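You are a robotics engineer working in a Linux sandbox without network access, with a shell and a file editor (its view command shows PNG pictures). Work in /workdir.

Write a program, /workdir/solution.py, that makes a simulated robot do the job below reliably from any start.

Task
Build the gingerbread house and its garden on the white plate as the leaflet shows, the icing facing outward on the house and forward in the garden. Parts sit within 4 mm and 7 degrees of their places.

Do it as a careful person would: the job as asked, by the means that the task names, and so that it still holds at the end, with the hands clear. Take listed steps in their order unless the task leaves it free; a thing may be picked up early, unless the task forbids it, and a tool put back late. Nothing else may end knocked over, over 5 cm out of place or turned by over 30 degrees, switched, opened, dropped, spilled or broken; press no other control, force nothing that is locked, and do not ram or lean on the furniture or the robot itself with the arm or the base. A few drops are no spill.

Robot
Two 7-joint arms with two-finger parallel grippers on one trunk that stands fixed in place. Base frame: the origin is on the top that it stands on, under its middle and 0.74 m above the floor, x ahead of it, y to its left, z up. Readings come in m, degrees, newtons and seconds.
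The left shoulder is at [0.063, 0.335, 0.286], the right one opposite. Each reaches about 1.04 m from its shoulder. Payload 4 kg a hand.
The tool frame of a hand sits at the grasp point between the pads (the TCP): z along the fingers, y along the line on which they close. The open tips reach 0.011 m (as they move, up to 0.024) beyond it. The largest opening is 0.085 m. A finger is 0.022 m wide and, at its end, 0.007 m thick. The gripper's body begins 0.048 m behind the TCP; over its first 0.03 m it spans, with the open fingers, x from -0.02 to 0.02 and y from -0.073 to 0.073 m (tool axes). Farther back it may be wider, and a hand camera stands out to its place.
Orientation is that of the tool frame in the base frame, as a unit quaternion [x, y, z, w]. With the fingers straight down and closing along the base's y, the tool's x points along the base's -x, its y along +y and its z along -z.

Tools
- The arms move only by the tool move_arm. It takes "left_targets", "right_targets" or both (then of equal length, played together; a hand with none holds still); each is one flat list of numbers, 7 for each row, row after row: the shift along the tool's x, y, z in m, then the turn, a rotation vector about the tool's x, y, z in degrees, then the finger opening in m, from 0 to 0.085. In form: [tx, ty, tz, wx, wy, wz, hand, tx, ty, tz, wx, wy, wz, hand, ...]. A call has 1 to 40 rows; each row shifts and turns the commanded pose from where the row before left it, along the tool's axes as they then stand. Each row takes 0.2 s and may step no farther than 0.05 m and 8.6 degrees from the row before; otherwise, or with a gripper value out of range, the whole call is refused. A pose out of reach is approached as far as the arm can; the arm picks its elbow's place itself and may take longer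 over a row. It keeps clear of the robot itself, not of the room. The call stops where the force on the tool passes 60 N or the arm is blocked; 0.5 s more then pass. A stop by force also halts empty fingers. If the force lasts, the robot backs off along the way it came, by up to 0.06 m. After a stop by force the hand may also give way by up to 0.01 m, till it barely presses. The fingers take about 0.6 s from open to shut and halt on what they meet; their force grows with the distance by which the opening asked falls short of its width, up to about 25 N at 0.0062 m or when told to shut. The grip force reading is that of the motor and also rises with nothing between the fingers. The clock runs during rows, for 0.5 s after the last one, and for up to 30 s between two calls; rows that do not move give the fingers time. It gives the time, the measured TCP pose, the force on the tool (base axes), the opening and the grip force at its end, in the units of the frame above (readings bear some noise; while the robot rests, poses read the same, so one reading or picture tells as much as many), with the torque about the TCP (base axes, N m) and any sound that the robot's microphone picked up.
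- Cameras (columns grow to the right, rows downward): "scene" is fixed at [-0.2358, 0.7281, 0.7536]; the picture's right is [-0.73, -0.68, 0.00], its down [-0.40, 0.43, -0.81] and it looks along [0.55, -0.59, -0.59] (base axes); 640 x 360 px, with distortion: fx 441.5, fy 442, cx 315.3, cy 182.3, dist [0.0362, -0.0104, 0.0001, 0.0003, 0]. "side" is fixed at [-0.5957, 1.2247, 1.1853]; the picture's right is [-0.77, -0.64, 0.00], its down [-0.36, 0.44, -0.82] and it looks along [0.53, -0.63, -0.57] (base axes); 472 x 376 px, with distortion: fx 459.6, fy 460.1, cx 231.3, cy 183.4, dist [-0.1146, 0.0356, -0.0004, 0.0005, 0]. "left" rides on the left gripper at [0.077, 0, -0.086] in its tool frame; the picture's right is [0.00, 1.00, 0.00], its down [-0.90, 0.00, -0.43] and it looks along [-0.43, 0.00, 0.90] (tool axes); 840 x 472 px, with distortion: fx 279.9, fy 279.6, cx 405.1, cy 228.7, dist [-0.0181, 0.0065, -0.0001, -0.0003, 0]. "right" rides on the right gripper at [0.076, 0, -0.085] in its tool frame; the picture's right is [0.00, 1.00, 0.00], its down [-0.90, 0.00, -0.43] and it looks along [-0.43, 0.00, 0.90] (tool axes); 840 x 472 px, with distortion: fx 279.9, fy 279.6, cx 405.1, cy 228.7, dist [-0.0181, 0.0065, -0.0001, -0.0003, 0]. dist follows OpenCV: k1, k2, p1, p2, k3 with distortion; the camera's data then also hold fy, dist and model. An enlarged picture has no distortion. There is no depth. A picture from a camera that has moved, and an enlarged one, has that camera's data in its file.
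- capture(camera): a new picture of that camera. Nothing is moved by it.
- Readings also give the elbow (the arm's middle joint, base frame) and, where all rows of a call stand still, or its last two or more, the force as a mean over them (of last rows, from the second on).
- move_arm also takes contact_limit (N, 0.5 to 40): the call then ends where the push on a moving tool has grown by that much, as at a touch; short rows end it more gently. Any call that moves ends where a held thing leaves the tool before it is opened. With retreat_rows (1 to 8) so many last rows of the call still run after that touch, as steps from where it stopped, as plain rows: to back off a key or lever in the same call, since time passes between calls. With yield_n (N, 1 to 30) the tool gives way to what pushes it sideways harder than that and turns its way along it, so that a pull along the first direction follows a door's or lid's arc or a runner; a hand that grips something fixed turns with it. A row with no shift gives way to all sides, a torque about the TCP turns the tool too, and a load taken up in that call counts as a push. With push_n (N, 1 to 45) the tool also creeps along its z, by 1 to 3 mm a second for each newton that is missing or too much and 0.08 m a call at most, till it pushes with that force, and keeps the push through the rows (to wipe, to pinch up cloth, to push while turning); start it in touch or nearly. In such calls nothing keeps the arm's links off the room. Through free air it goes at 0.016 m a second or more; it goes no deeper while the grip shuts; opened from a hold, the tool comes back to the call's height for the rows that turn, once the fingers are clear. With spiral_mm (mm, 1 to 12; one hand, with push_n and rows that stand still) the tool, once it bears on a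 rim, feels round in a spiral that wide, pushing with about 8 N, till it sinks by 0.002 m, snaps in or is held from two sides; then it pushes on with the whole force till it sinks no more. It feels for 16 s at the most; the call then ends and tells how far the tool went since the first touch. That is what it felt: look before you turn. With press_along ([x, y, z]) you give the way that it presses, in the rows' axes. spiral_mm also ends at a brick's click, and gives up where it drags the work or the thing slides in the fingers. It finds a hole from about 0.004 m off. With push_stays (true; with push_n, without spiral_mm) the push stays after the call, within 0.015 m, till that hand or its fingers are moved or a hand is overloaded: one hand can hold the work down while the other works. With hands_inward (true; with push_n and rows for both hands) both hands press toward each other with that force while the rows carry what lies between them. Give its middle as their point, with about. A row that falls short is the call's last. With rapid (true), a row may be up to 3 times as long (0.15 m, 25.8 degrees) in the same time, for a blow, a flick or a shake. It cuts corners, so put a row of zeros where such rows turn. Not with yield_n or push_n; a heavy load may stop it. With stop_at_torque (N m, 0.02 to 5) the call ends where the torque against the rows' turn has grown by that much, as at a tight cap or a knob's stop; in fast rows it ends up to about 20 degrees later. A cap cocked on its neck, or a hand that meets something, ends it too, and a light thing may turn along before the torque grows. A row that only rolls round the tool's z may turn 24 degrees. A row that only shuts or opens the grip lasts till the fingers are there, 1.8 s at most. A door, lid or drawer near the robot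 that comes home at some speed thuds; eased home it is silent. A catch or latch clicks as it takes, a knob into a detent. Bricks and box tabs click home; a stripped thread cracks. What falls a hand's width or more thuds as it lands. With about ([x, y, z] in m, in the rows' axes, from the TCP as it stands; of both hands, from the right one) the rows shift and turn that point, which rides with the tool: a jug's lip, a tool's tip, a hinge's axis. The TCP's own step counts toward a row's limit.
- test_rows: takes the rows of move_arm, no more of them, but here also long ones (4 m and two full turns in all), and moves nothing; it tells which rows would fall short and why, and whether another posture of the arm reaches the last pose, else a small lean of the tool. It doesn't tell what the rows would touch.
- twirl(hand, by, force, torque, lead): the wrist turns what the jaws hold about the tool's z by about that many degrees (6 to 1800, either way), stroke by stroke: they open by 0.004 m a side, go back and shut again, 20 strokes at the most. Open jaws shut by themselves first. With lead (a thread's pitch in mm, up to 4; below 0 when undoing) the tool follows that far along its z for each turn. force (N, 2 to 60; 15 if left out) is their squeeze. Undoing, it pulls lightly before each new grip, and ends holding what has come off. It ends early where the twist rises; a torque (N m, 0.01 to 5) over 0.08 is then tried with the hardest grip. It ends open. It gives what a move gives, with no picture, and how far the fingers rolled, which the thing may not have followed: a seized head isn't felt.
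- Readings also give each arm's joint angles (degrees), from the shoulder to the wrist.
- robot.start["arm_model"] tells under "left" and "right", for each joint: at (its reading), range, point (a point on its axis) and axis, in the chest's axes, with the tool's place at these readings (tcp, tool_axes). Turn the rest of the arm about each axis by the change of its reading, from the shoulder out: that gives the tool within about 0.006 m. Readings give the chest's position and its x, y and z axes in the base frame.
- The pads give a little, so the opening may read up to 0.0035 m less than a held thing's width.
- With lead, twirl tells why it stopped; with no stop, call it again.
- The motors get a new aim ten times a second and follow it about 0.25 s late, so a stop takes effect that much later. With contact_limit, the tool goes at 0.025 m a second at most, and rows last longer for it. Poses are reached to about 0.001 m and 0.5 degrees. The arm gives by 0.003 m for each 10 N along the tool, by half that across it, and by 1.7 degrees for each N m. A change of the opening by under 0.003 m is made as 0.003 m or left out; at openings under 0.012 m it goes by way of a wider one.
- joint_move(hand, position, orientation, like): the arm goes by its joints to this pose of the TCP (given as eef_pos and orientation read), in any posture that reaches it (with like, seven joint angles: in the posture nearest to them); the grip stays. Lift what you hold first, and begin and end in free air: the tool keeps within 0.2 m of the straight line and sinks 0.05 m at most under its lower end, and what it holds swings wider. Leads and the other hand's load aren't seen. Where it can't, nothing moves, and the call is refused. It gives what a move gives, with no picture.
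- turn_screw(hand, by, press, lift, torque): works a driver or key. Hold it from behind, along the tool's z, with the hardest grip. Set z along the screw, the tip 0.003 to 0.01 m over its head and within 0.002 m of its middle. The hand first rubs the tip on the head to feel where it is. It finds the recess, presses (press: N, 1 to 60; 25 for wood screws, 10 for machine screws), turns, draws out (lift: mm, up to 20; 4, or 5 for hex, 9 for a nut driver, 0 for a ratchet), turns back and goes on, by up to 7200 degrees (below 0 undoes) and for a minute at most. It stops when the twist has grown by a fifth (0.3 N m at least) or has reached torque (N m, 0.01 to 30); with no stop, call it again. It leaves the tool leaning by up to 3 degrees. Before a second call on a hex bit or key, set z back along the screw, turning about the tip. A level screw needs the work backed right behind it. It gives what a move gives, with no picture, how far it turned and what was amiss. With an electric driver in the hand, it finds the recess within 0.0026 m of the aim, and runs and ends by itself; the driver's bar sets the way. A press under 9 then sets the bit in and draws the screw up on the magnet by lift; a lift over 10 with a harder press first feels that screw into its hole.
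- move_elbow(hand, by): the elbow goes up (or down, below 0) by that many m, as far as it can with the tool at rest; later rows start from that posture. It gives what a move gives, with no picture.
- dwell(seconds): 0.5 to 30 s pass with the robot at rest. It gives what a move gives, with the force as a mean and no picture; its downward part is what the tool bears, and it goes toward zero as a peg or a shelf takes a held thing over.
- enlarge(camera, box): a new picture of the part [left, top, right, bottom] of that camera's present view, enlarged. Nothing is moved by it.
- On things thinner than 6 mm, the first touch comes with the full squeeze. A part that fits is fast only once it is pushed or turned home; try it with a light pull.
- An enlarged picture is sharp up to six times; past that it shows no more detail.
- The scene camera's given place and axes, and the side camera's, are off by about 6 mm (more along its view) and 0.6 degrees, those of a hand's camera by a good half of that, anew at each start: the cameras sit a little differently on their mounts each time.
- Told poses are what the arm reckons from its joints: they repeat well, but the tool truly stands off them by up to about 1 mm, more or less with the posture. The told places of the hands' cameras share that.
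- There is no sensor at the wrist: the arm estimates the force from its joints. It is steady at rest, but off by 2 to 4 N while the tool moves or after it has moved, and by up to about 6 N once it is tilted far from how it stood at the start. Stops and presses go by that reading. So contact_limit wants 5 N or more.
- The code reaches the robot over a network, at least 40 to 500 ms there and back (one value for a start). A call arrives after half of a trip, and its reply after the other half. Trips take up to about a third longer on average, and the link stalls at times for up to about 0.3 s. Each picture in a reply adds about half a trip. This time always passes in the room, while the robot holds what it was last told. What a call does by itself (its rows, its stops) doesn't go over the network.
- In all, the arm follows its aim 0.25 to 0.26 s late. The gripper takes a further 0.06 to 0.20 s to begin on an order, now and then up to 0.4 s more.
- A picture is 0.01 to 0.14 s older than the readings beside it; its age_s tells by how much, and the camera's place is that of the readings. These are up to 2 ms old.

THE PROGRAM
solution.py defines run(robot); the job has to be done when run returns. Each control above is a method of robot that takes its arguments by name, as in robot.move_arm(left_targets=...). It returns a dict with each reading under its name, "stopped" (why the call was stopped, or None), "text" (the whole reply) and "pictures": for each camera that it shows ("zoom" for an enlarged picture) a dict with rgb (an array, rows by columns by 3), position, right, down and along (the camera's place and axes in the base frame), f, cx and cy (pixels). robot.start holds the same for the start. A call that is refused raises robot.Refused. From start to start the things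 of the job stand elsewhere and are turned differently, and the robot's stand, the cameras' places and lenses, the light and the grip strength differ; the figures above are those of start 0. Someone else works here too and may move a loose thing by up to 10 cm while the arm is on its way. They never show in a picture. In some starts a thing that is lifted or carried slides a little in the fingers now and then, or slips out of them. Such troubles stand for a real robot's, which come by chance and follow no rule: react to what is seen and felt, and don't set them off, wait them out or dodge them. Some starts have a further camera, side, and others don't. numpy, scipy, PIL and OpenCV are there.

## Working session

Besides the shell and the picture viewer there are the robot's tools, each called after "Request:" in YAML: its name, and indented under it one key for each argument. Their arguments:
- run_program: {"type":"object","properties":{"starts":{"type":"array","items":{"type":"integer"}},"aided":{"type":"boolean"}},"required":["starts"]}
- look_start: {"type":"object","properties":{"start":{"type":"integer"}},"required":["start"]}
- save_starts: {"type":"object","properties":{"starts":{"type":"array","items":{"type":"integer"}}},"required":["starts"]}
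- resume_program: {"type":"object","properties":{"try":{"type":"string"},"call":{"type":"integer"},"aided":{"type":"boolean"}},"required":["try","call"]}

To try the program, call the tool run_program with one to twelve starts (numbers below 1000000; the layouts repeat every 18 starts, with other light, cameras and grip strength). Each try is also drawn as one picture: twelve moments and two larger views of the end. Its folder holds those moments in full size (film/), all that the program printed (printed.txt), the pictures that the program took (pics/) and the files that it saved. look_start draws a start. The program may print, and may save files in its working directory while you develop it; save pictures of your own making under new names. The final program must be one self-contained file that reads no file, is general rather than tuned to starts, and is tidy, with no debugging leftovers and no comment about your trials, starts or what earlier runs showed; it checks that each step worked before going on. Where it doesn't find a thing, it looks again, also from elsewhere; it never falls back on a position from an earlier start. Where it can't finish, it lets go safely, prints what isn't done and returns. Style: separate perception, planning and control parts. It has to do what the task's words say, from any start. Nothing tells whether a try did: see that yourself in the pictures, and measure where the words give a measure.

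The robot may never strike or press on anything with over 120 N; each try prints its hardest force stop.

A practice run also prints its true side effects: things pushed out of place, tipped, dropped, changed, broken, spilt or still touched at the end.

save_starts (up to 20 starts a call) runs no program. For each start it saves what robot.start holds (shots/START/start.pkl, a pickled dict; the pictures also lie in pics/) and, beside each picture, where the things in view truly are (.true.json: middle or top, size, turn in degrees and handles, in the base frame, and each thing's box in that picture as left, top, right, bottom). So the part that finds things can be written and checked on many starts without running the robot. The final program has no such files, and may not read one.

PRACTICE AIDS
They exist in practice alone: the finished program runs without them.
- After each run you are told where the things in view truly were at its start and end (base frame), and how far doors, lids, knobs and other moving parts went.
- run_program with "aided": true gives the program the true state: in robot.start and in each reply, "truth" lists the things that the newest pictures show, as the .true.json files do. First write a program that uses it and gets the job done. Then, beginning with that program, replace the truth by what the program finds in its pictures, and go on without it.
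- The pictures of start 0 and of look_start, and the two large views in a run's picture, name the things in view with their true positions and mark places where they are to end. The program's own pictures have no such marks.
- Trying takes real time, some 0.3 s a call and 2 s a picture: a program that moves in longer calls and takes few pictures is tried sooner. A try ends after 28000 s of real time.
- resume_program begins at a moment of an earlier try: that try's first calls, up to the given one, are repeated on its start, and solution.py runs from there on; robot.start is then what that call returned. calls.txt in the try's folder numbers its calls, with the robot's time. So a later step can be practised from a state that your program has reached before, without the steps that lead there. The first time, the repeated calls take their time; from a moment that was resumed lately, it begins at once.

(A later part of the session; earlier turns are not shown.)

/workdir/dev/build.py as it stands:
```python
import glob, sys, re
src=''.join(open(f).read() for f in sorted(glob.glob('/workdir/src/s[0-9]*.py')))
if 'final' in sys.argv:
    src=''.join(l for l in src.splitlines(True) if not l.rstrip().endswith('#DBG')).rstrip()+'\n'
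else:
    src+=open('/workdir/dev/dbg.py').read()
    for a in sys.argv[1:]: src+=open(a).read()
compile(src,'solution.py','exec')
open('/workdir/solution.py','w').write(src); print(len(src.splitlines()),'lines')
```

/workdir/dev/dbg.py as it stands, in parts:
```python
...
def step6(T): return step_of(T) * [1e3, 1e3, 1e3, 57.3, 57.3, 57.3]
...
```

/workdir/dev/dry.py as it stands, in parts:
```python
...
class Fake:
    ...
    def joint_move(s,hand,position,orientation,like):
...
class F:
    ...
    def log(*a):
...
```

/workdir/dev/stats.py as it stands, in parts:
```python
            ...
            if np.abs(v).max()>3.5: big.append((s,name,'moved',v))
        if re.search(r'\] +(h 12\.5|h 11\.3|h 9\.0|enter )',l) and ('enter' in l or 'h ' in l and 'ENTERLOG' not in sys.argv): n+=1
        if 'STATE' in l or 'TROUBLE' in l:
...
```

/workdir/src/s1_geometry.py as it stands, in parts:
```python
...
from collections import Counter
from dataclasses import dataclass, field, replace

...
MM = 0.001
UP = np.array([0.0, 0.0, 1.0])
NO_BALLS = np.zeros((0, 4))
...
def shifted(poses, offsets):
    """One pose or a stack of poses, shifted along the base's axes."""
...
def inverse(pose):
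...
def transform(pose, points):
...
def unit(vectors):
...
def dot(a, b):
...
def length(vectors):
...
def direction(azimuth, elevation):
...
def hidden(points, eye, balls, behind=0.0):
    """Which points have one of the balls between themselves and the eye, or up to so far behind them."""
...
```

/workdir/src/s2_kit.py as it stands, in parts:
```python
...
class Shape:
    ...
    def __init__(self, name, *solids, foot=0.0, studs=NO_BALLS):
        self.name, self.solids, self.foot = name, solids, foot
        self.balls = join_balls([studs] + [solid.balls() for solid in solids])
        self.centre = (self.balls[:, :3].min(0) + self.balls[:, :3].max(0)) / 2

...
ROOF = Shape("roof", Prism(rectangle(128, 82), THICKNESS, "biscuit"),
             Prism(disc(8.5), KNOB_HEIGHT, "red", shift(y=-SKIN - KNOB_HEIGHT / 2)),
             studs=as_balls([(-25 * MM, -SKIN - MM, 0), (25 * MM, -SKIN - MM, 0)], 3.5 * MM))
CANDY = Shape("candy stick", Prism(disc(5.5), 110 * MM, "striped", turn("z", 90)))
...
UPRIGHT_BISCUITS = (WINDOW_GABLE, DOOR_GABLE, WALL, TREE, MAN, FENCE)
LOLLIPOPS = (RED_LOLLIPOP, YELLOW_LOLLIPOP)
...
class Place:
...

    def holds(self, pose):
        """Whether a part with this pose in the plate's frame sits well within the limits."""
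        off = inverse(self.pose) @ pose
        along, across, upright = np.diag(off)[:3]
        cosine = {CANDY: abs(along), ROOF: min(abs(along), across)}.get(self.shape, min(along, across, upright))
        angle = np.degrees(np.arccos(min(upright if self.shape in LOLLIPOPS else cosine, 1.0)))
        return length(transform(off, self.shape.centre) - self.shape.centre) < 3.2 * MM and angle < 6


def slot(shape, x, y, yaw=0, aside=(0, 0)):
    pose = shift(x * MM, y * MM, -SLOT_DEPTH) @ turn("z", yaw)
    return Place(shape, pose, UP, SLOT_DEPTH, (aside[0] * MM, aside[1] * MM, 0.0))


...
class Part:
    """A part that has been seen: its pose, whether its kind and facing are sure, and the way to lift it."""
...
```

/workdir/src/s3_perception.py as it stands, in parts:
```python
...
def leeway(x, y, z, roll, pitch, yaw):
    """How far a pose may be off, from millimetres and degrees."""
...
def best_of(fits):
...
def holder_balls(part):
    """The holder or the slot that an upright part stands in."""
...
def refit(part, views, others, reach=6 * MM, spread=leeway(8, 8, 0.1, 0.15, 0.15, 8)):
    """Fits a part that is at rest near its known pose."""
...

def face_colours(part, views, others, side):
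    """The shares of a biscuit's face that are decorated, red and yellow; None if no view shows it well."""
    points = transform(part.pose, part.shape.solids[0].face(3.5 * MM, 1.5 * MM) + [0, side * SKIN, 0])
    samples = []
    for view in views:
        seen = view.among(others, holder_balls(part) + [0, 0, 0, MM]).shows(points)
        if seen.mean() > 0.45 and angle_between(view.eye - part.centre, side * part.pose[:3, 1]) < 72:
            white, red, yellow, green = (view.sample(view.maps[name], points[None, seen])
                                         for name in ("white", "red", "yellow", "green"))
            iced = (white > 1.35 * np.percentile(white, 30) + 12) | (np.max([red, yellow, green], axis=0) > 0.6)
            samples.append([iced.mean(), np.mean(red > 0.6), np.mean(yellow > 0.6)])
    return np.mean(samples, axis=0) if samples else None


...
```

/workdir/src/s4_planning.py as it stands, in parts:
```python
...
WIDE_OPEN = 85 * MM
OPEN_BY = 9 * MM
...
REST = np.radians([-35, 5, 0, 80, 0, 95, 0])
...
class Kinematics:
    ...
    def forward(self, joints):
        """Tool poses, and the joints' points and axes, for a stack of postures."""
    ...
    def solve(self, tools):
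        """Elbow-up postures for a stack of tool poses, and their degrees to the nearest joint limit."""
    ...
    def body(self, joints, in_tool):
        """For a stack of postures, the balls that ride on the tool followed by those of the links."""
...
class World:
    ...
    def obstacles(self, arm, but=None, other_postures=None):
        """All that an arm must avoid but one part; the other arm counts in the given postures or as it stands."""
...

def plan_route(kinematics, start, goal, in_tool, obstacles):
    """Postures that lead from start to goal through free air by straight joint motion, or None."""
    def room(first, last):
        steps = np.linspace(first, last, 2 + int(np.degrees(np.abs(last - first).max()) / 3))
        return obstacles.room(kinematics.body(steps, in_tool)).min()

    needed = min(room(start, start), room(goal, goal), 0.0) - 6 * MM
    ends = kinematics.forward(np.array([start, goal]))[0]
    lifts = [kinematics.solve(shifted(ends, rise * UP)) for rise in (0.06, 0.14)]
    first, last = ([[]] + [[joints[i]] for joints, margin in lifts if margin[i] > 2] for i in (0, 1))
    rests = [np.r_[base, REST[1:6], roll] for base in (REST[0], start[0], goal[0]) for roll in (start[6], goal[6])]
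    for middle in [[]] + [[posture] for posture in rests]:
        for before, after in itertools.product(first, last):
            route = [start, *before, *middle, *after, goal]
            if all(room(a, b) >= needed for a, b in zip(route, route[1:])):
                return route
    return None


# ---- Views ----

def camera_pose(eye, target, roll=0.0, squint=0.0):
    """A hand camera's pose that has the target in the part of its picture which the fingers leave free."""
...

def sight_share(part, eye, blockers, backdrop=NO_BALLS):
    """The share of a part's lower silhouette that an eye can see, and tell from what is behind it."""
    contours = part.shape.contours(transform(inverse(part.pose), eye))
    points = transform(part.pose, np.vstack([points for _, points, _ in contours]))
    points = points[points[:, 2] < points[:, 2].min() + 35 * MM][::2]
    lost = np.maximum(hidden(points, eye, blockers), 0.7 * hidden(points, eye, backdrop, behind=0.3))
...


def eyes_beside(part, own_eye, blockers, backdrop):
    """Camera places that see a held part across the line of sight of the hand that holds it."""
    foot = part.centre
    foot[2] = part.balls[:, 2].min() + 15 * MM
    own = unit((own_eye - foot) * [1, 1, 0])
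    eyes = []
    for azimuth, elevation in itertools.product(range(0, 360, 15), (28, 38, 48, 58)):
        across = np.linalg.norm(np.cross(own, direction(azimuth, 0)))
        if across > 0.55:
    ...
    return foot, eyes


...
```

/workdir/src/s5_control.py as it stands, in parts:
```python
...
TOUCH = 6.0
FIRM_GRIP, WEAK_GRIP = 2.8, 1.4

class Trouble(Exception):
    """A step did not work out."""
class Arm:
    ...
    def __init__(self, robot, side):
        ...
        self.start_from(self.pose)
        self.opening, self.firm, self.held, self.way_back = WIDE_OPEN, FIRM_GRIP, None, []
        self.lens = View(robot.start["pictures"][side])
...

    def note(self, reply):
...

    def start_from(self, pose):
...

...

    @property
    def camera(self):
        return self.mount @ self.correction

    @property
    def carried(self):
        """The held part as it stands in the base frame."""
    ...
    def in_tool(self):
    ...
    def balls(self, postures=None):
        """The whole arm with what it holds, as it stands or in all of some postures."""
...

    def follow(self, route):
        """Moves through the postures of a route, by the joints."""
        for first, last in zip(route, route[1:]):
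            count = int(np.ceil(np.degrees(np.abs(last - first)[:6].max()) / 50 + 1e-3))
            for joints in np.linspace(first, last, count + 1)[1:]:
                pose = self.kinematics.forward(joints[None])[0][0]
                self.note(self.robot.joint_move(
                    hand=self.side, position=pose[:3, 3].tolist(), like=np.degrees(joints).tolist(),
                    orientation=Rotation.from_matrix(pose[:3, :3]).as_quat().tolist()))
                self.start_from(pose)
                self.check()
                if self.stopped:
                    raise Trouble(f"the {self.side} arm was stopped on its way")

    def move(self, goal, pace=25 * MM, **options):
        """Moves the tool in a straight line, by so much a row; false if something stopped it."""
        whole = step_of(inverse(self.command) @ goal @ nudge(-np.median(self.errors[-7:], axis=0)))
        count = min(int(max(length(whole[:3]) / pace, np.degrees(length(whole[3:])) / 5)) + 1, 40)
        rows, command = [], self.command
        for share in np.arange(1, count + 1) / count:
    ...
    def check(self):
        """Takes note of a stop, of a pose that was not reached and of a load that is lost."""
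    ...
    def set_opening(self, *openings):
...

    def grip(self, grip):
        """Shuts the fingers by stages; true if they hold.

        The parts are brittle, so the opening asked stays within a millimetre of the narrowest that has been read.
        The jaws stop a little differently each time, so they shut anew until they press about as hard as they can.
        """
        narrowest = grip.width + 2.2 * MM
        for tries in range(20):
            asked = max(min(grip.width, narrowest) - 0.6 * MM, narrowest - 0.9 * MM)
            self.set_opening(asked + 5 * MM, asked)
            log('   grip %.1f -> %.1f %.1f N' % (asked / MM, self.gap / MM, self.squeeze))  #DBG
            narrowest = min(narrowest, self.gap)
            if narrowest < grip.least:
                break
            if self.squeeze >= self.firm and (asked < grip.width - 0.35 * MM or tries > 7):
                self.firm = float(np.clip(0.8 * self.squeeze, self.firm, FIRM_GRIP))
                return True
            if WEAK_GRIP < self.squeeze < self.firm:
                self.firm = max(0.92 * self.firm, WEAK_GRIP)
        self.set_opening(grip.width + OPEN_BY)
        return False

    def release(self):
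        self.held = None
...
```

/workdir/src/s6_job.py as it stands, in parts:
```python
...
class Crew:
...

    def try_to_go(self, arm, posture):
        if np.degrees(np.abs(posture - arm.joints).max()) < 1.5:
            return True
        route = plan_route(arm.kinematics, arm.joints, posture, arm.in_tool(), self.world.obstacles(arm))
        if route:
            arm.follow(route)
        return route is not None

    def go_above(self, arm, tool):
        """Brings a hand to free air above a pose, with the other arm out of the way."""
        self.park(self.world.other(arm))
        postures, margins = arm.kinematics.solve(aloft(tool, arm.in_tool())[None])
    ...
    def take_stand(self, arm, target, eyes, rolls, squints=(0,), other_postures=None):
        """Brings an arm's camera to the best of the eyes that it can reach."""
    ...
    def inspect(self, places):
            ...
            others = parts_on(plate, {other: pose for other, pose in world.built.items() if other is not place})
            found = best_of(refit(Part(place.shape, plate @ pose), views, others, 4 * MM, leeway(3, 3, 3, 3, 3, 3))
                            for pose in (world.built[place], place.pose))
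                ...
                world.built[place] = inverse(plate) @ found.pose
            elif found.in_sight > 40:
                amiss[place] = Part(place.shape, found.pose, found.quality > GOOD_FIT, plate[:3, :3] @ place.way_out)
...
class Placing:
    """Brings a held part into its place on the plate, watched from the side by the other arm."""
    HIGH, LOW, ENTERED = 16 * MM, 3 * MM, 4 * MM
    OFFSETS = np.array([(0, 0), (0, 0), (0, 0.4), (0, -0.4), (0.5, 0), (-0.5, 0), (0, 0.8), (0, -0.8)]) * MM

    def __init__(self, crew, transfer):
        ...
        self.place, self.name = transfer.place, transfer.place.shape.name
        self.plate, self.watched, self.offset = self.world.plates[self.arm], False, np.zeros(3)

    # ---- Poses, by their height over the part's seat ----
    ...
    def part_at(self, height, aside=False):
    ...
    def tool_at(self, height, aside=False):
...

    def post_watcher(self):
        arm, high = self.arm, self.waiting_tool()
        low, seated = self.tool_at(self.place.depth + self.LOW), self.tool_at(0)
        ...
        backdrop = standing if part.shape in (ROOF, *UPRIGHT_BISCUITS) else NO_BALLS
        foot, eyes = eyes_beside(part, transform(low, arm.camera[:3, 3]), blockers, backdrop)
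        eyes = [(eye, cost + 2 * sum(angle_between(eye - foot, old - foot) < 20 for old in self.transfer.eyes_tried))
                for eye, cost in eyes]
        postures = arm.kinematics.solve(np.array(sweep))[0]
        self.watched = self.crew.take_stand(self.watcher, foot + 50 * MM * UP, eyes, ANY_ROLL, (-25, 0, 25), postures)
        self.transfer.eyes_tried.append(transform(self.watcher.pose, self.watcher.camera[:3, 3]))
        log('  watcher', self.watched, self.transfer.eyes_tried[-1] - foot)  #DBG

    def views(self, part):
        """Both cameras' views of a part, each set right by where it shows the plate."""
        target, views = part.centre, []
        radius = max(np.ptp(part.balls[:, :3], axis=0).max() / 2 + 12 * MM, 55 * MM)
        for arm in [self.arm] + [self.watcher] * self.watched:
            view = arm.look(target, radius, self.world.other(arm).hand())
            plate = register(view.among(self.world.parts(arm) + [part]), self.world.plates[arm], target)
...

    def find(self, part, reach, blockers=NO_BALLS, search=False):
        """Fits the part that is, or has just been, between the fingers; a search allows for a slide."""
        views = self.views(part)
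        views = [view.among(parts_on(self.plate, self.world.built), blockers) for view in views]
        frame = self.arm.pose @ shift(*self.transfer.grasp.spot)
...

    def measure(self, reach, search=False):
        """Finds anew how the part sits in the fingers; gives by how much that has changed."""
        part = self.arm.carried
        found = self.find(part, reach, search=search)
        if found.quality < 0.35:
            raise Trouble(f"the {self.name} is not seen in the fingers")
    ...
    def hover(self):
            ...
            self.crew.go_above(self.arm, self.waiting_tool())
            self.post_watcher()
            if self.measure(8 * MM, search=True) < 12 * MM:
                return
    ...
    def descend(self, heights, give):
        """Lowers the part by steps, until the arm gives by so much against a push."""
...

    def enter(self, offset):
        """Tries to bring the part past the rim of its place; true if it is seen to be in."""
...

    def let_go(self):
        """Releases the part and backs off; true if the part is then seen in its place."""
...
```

```bash
cd /workdir && python3 - <<'E'
def sub(p, pairs):
    s=open(p).read()
    for a,b in pairs:
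        assert s.count(a)==1,(p,a,s.count(a))
        s=s.replace(a,b)
    open(p,'w').write(s)
def between(p,a,b,new):
    s=open(p).read(); i=s.index(a); j=s.index(b,i); open(p,'w').write(s[:i]+new+s[j:])
open('dev/ed.py','w').write('''def sub(p, pairs):
    p='/workdir/src/'+p; s=open(p).read()
    for a,b in pairs:
        assert s.count(a)==1,(p,a,s.count(a))
        s=s.replace(a,b)
    open(p,'w').write(s)
def between(p,a,b,new):
    p='/workdir/src/'+p; s=open(p).read(); i=s.index(a); j=s.index(b,i); open(p,'w').write(s[:i]+new+s[j:])
''')
sub('src/s1_geometry.py',[("dataclass, field, replace","dataclass, field")])
sub('src/s2_kit.py',[("self.centre = (self.balls[:, :3].min(0) + self.balls[:, :3].max(0)) / 2","self.centre = (self.balls[:, :3].min(0) + self.balls[:, :3].max(0)) * [0, 0.5, 0.5]")])
between('src/s2_kit.py','    def holds(self, pose):','\n\ndef slot(','''    def holds(self, pose):
        """Whether a part with this pose in the plate's frame is seated. A lollipop leans a little in its hole."""
        off = inverse(self.pose) @ pose
        along, across, upright = np.diag(off)[:3]
        if self.shape in LOLLIPOPS:
            return length(off[:3, 3]) < 3.2 * MM and upright > np.cos(np.radians(8))
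        cosine = {CANDY: abs(along), ROOF: min(abs(along), across)}.get(self.shape, min(along, across, upright))
        moved = length(transform(off, self.shape.centre) - self.shape.centre)
        return moved < 3.2 * MM and cosine > np.cos(np.radians(5))
''')
# planning
between('src/s4_planning.py','def plan_route(','\n\n# ---- Views','''def plan_routes(kinematics, start, goal, in_tool, obstacles):
    """Lists of postures that lead from start to goal through free air by straight joint motion, simplest first."""
    def room(first, last):
        steps = np.linspace(first, last, 2 + int(np.degrees(np.abs(last - first).max()) / 3))
        return obstacles.room(kinematics.body(steps, in_tool)).min()

    needed = min(room(start, start), room(goal, goal), 0.0) - 6 * MM
    ends = kinematics.forward(np.array([start, goal]))[0]
    lifts = [kinematics.solve(shifted(ends, rise * UP)) for rise in (0.06, 0.14)]
    first, last = ([[]] + [[joints[i]] for joints, margin in lifts if margin[i] > 2] for i in (0, 1))
    rests = [np.r_[base, REST[1:6], roll] for base in (REST[0], start[0], goal[0]) for roll in (start[6], goal[6])]
    for middle in [[]] + [[posture] for posture in rests]:
        routes = ([start, *before, *middle, *after, goal] for before, after in itertools.product(first, last))
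        free = (route for route in routes if all(room(a, b) >= needed for a, b in zip(route, route[1:])))
        yield from itertools.islice(free, 1)
''')
between('src/s4_planning.py','def sight_share(','\n\ndef eyes_beside','''def sight_share(part, eye, blockers=NO_BALLS, backdrop=NO_BALLS):
    """The share of a part's lower silhouette that an eye can see, and tell from what is behind it."""
    contours = part.shape.contours(transform(inverse(part.pose), eye))
    points = transform(part.pose, np.vstack([points for _, points, _ in contours]))
    points = points[points[:, 2] < part.balls[:, 2].min() + 35 * MM][::2]
    lost = np.maximum(hidden(points, eye, blockers), 0.7 * hidden(points, eye, backdrop, behind=0.3))
    return np.sum(1.0 - lost) / max(len(points), 20)
''')
sub('src/s4_planning.py',[('''def eyes_beside(part, own_eye, blockers, backdrop):
    """Camera places that see a held part across the line of sight of the hand that holds it."""''','''def eyes_beside(part, other_eye, blockers, backdrop):
    """Camera places that see a held part across another eye's line of sight."""'''),
("own = unit((own_eye - foot) * [1, 1, 0])","other = unit((other_eye - foot) * [1, 1, 0])"),
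("across = np.linalg.norm(np.cross(own, direction(azimuth, 0)))","across = length(np.cross(other, direction(azimuth, 0)))")])
# control
between('src/s5_control.py','    def follow(self, route):','    def move(self','''    def follow(self, route):
        """Moves through the postures of a route, by the joints; false if the robot finds no way to one of them."""
        for first, last in zip(route, route[1:]):
            count = int(np.ceil(np.degrees(np.abs(last - first)[:6].max()) / 50 + 1e-3))
            for joints in np.linspace(first, last, count + 1)[1:]:
                pose = self.kinematics.forward(joints[None])[0][0]
                try:
                    self.note(self.robot.joint_move(
                        hand=self.side, position=pose[:3, 3].tolist(), like=np.degrees(joints).tolist(),
                        orientation=Rotation.from_matrix(pose[:3, :3]).as_quat().tolist()))
                except self.robot.Refused:
                    return False
                self.start_from(pose)
                self.check()
                if self.stopped:
                    raise Trouble(f"the {self.side} arm was stopped on its way")
        return True

''')
between('src/s5_control.py','    def grip(self, grip):','    def release(self):','''    def grip(self, grip):
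        """Shuts the fingers by stages; true if they hold.

        The parts are brittle, so the opening asked stays within a millimetre of the narrowest that has been read.
        The jaws stop a little differently each time, so they shut anew until they press about as hard as they can.
        """
        narrowest, touches = grip.width + 2.2 * MM, 0
        for _ in range(24):
            asked = max(min(grip.width, narrowest) - 0.6 * MM, narrowest - 0.9 * MM)
            self.set_opening(asked + 5 * MM, asked)
            log('   grip %.1f -> %.1f %.1f N' % (asked / MM, self.gap / MM, self.squeeze))  #DBG
            narrowest = min(narrowest, self.gap)
            if narrowest < grip.least:
                break
            square = asked < grip.width - 0.35 * MM or touches > 4
            if square and self.squeeze >= max(FIRM_GRIP - 0.3 * touches, WEAK_GRIP):
                return True
            touches += self.squeeze > WEAK_GRIP / 2
        self.set_opening(grip.width + OPEN_BY)
        return False

''')
sub('src/s5_control.py',[("self.opening, self.firm, self.held, self.way_back = WIDE_OPEN, FIRM_GRIP, None, []","self.opening, self.held, self.way_back = WIDE_OPEN, None, []"),("2.8, 1.4","2.9, 1.4")])
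# job
between('src/s6_job.py','    def try_to_go(','    def go_above','''    def try_to_go(self, arm, posture):
        if np.degrees(np.abs(posture - arm.joints).max()) < 1.5:
            return True
        for refused in range(4):
            routes = plan_routes(arm.kinematics, arm.joints, posture, arm.in_tool(), self.world.obstacles(arm))
            route = next(itertools.islice(routes, refused, None), None)
            if route is None or arm.follow(route):
                return route is not None
        return False

''')
between('src/s6_job.py',"            found = best_of(refit(Part(place.shape, plate @ pose), views, others, 4","            elif found.in_sight > 40:",'''            found = refit_built(place, world.built[place], plate, views, others)
            log('   inspect', place.shape.name, 'q %.2f n %d' % (found.quality, found.in_sight), step6(inverse(plate @ place.pose) @ found.pose))  #DBG
            if found.quality > 0.4 and place.holds(inverse(plate) @ found.pose):
                world.built[place] = inverse(plate) @ found.pose
''')
sub('src/s3_perception.py',[('def face_colours(','''def refit_built(place, pose, plate, views, others):
    """Fits a part that was last seen at a pose on the plate. That it has not moved gets the benefit of the doubt."""
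    unmoved = refit(Part(place.shape, plate @ pose), views, others, 1.5 * MM, leeway(0.5, 0.5, 0.3, 0.5, 0.5, 0.5))
    if unmoved.quality > 0.8:
        return unmoved
    moved = best_of(refit(Part(place.shape, plate @ guess), views, others, 4 * MM, leeway(3, 3, 3, 3, 3, 3))
                    for guess in (pose, place.pose))
    return moved if moved.quality > unmoved.quality + 0.15 else unmoved


def face_colours(''')])
sub('src/s6_job.py',[
("HIGH, LOW, ENTERED = 16 * MM, 3 * MM, 4 * MM","HIGH, LOW, ENTERED = 16 * MM, 3 * MM, 3.6 * MM"),
("    OFFSETS = np.array([(0, 0), (0, 0), (0, 0.4), (0, -0.4), (0.5, 0), (-0.5, 0), (0, 0.8), (0, -0.8)]) * MM\n",
 "    OFFSETS = np.array([(0, 0), (0, 0), (0, 0), (0, 0.4), (0, -0.4), (0.5, 0), (-0.5, 0), (0, 0.8), (0, -0.8)]) * MM\n"),
("        self.plate, self.watched, self.offset = self.world.plates[self.arm], False, np.zeros(3)\n",
 "        self.plate, self.watched = self.world.plates[self.arm], False\n        self.offset, self.drift = np.zeros(3), 0.0\n"),
('''    def post_watcher(self):
        arm, high''','''    def post_watcher(self, other_eye=None):
        """Brings the watcher to where it sees the part across the holding hand's line of sight, or another."""
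        arm, high'''),
("        foot, eyes = eyes_beside(part, transform(low, arm.camera[:3, 3]), blockers, backdrop)\n",
 "        other_eye = transform(low, arm.camera[:3, 3]) if other_eye is None else other_eye\n        foot, eyes = eyes_beside(part, other_eye, blockers, backdrop)\n"),
("self.transfer.eyes_tried.append(transform(self.watcher.pose, self.watcher.camera[:3, 3]))","self.transfer.eyes_tried.append(self.watcher.eye)"),
('''    def views(self, part):
        """Both cameras' views of a part, each set right by where it shows the plate."""
        target, views = part.centre, []
        radius = max(np.ptp(part.balls[:, :3], axis=0).max() / 2 + 12 * MM, 55 * MM)
        for arm in [self.arm] + [self.watcher] * self.watched:
''','''    def views(self, part, two_stands):
        """Both cameras' views of a part, each set right by where it shows the plate."""
        target, views = part.centre, []
        radius = max(np.ptp(part.balls[:, :3], axis=0).max() / 2 + 12 * MM, 55 * MM)
        for arm in [self.arm] + [self.watcher] * self.watched * (1 + two_stands):
            if len(views) == 2:
                self.post_watcher(self.watcher.eye)
'''),
("    def find(self, part, reach, blockers=NO_BALLS, search=False):","    def find(self, part, reach, blockers=NO_BALLS, search=False, two_stands=False):"),
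("        views = self.views(part)\n","        views = self.views(part, two_stands)\n"),
("    def measure(self, reach, search=False):","    def measure(self, reach, **options):"),
("        found = self.find(part, reach, search=search)\n","        found = self.find(part, reach, **options)\n"),
])
between('src/s6_job.py','    def enter(self, offset):','    def let_go','''    def enter(self, offset, two_stands):
        """Tries to bring the part past the rim of its place; true if it is seen to be in."""
        arm, depth, along = self.arm, self.place.depth, self.transfer.goal[:3, 0]
        arm.move(self.tool_at(depth + self.LOW), 4 * MM)
        self.measure(3 * MM, two_stands=two_stands or sight_share(arm.carried, arm.eye) < 0.35)
        self.offset = (offset[0] + self.drift) * along + offset[1] * np.cross(self.place.way_out, along)
        self.descend(depth + np.array([MM, -1.6 * MM, -self.ENTERED]), 1.1 * MM)
        wanted = Part(self.place.shape, self.part_at(depth - self.ENTERED))
        found = self.find(arm.carried, 4 * MM, holder_balls(Part(wanted.shape, self.part_at(0))))
        off = (Part(wanted.shape, found.pose).balls - wanted.balls)[:, :3]
        log('  enter rise %.1f far %.1f' % (dot(off.mean(0), self.way_out) / MM, length(off).max() / MM))  #DBG
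        if found.quality > 0.35 and dot(off.mean(0), self.way_out) < 1.9 * MM and length(off).max() < 3.6 * MM:
            return True
        if found.quality > 0.7 and wanted.shape in UPRIGHT_BISCUITS:
            self.allow_for_catch(found.pose)
        return False

    def allow_for_catch(self, pose):
        """A biscuit that has swung in the fingers is caught at the end of its slot where it is higher."""
        self.arm.held.pose = inverse(self.arm.pose) @ pose
        slope = dot(pose[:3, 0], self.way_out)
        if abs(slope) > np.radians(1.8):
            self.drift -= 0.35 * MM * np.sign(slope)

    def insert(self):
        depth = self.place.depth
        self.arm.way_back.append(self.tool_at(depth + self.LOW + 2 * MM))
        if not any(self.enter(offset, tries in (2, 5)) for tries, offset in enumerate(self.OFFSETS)):
            raise Trouble(f"the {self.name} does not go into its place")
        self.descend([depth - 7 * MM, 0.0], 1.5 * MM)

''')
sub('src/s5_control.py',[('''    @property
    def carried(self):''','''    @property
    def eye(self):
        return transform(self.pose, self.camera[:3, 3])

    @property
    def carried(self):''')])
E
sed -i 's/(h 12\\.5|h 11\\.3|h 9\\.0|enter )/(enter )/' dev/stats.py; cd dev; (python3 dry.py 10 & python3 dry.py 2; wait)
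```

```text
2 wiL1.2 (33,48) siR1.8 (26,38) siL3.7 (26,38) doL0.3 (26,38) roR3.9 (33,28) roR4.3 (26,28) caL3.5 (26,28) trR0.2 (26,38) trR0.3 (26,38) yeL0.3 (26,38) reR10.5 (26,38) feL2.7 (33,48) feR3.0 (33,48) giR1.4 (33,38) END [] | sim 996 calls 476 pics 190 cpu 21
10 wiL1.0 (26,38) siR4.6 (33,28) siR5.8 (33,28) doL0.5 (26,38) roR3.9 (33,28) roL4.9 (33,28) caR3.4 (26,28) trR2.1 (26,38) trL3.3 (26,38) yeL1.1 (26,38) staging 100.0 [8.68 8.69 8.71 8.73] reL7.4 reR8.7 (26,38) feL3.2 (33,48) feL3.5 (33,48) giR1.1 (26,38) END [] | sim 1057 calls 505 pics 195 cpu 68
```

```bash
cd /workdir/dev && python3 - <<'E'
from ed import *
sub('s6_job.py',[("        self.watched = self.crew.take_stand(self.watcher, foot","        posted = self.crew.take_stand(self.watcher, foot"),
("        log('  watcher', self.watched, self.transfer.eyes_tried[-1] - foot)  #DBG\n","        log('  watcher', posted, self.transfer.eyes_tried[-1] - foot)  #DBG\n        return posted\n"),
("            self.post_watcher()\n","            self.watched = self.post_watcher()\n")])
E
cd ..; python3 dev/build.py
```

```text
2060 lines
```

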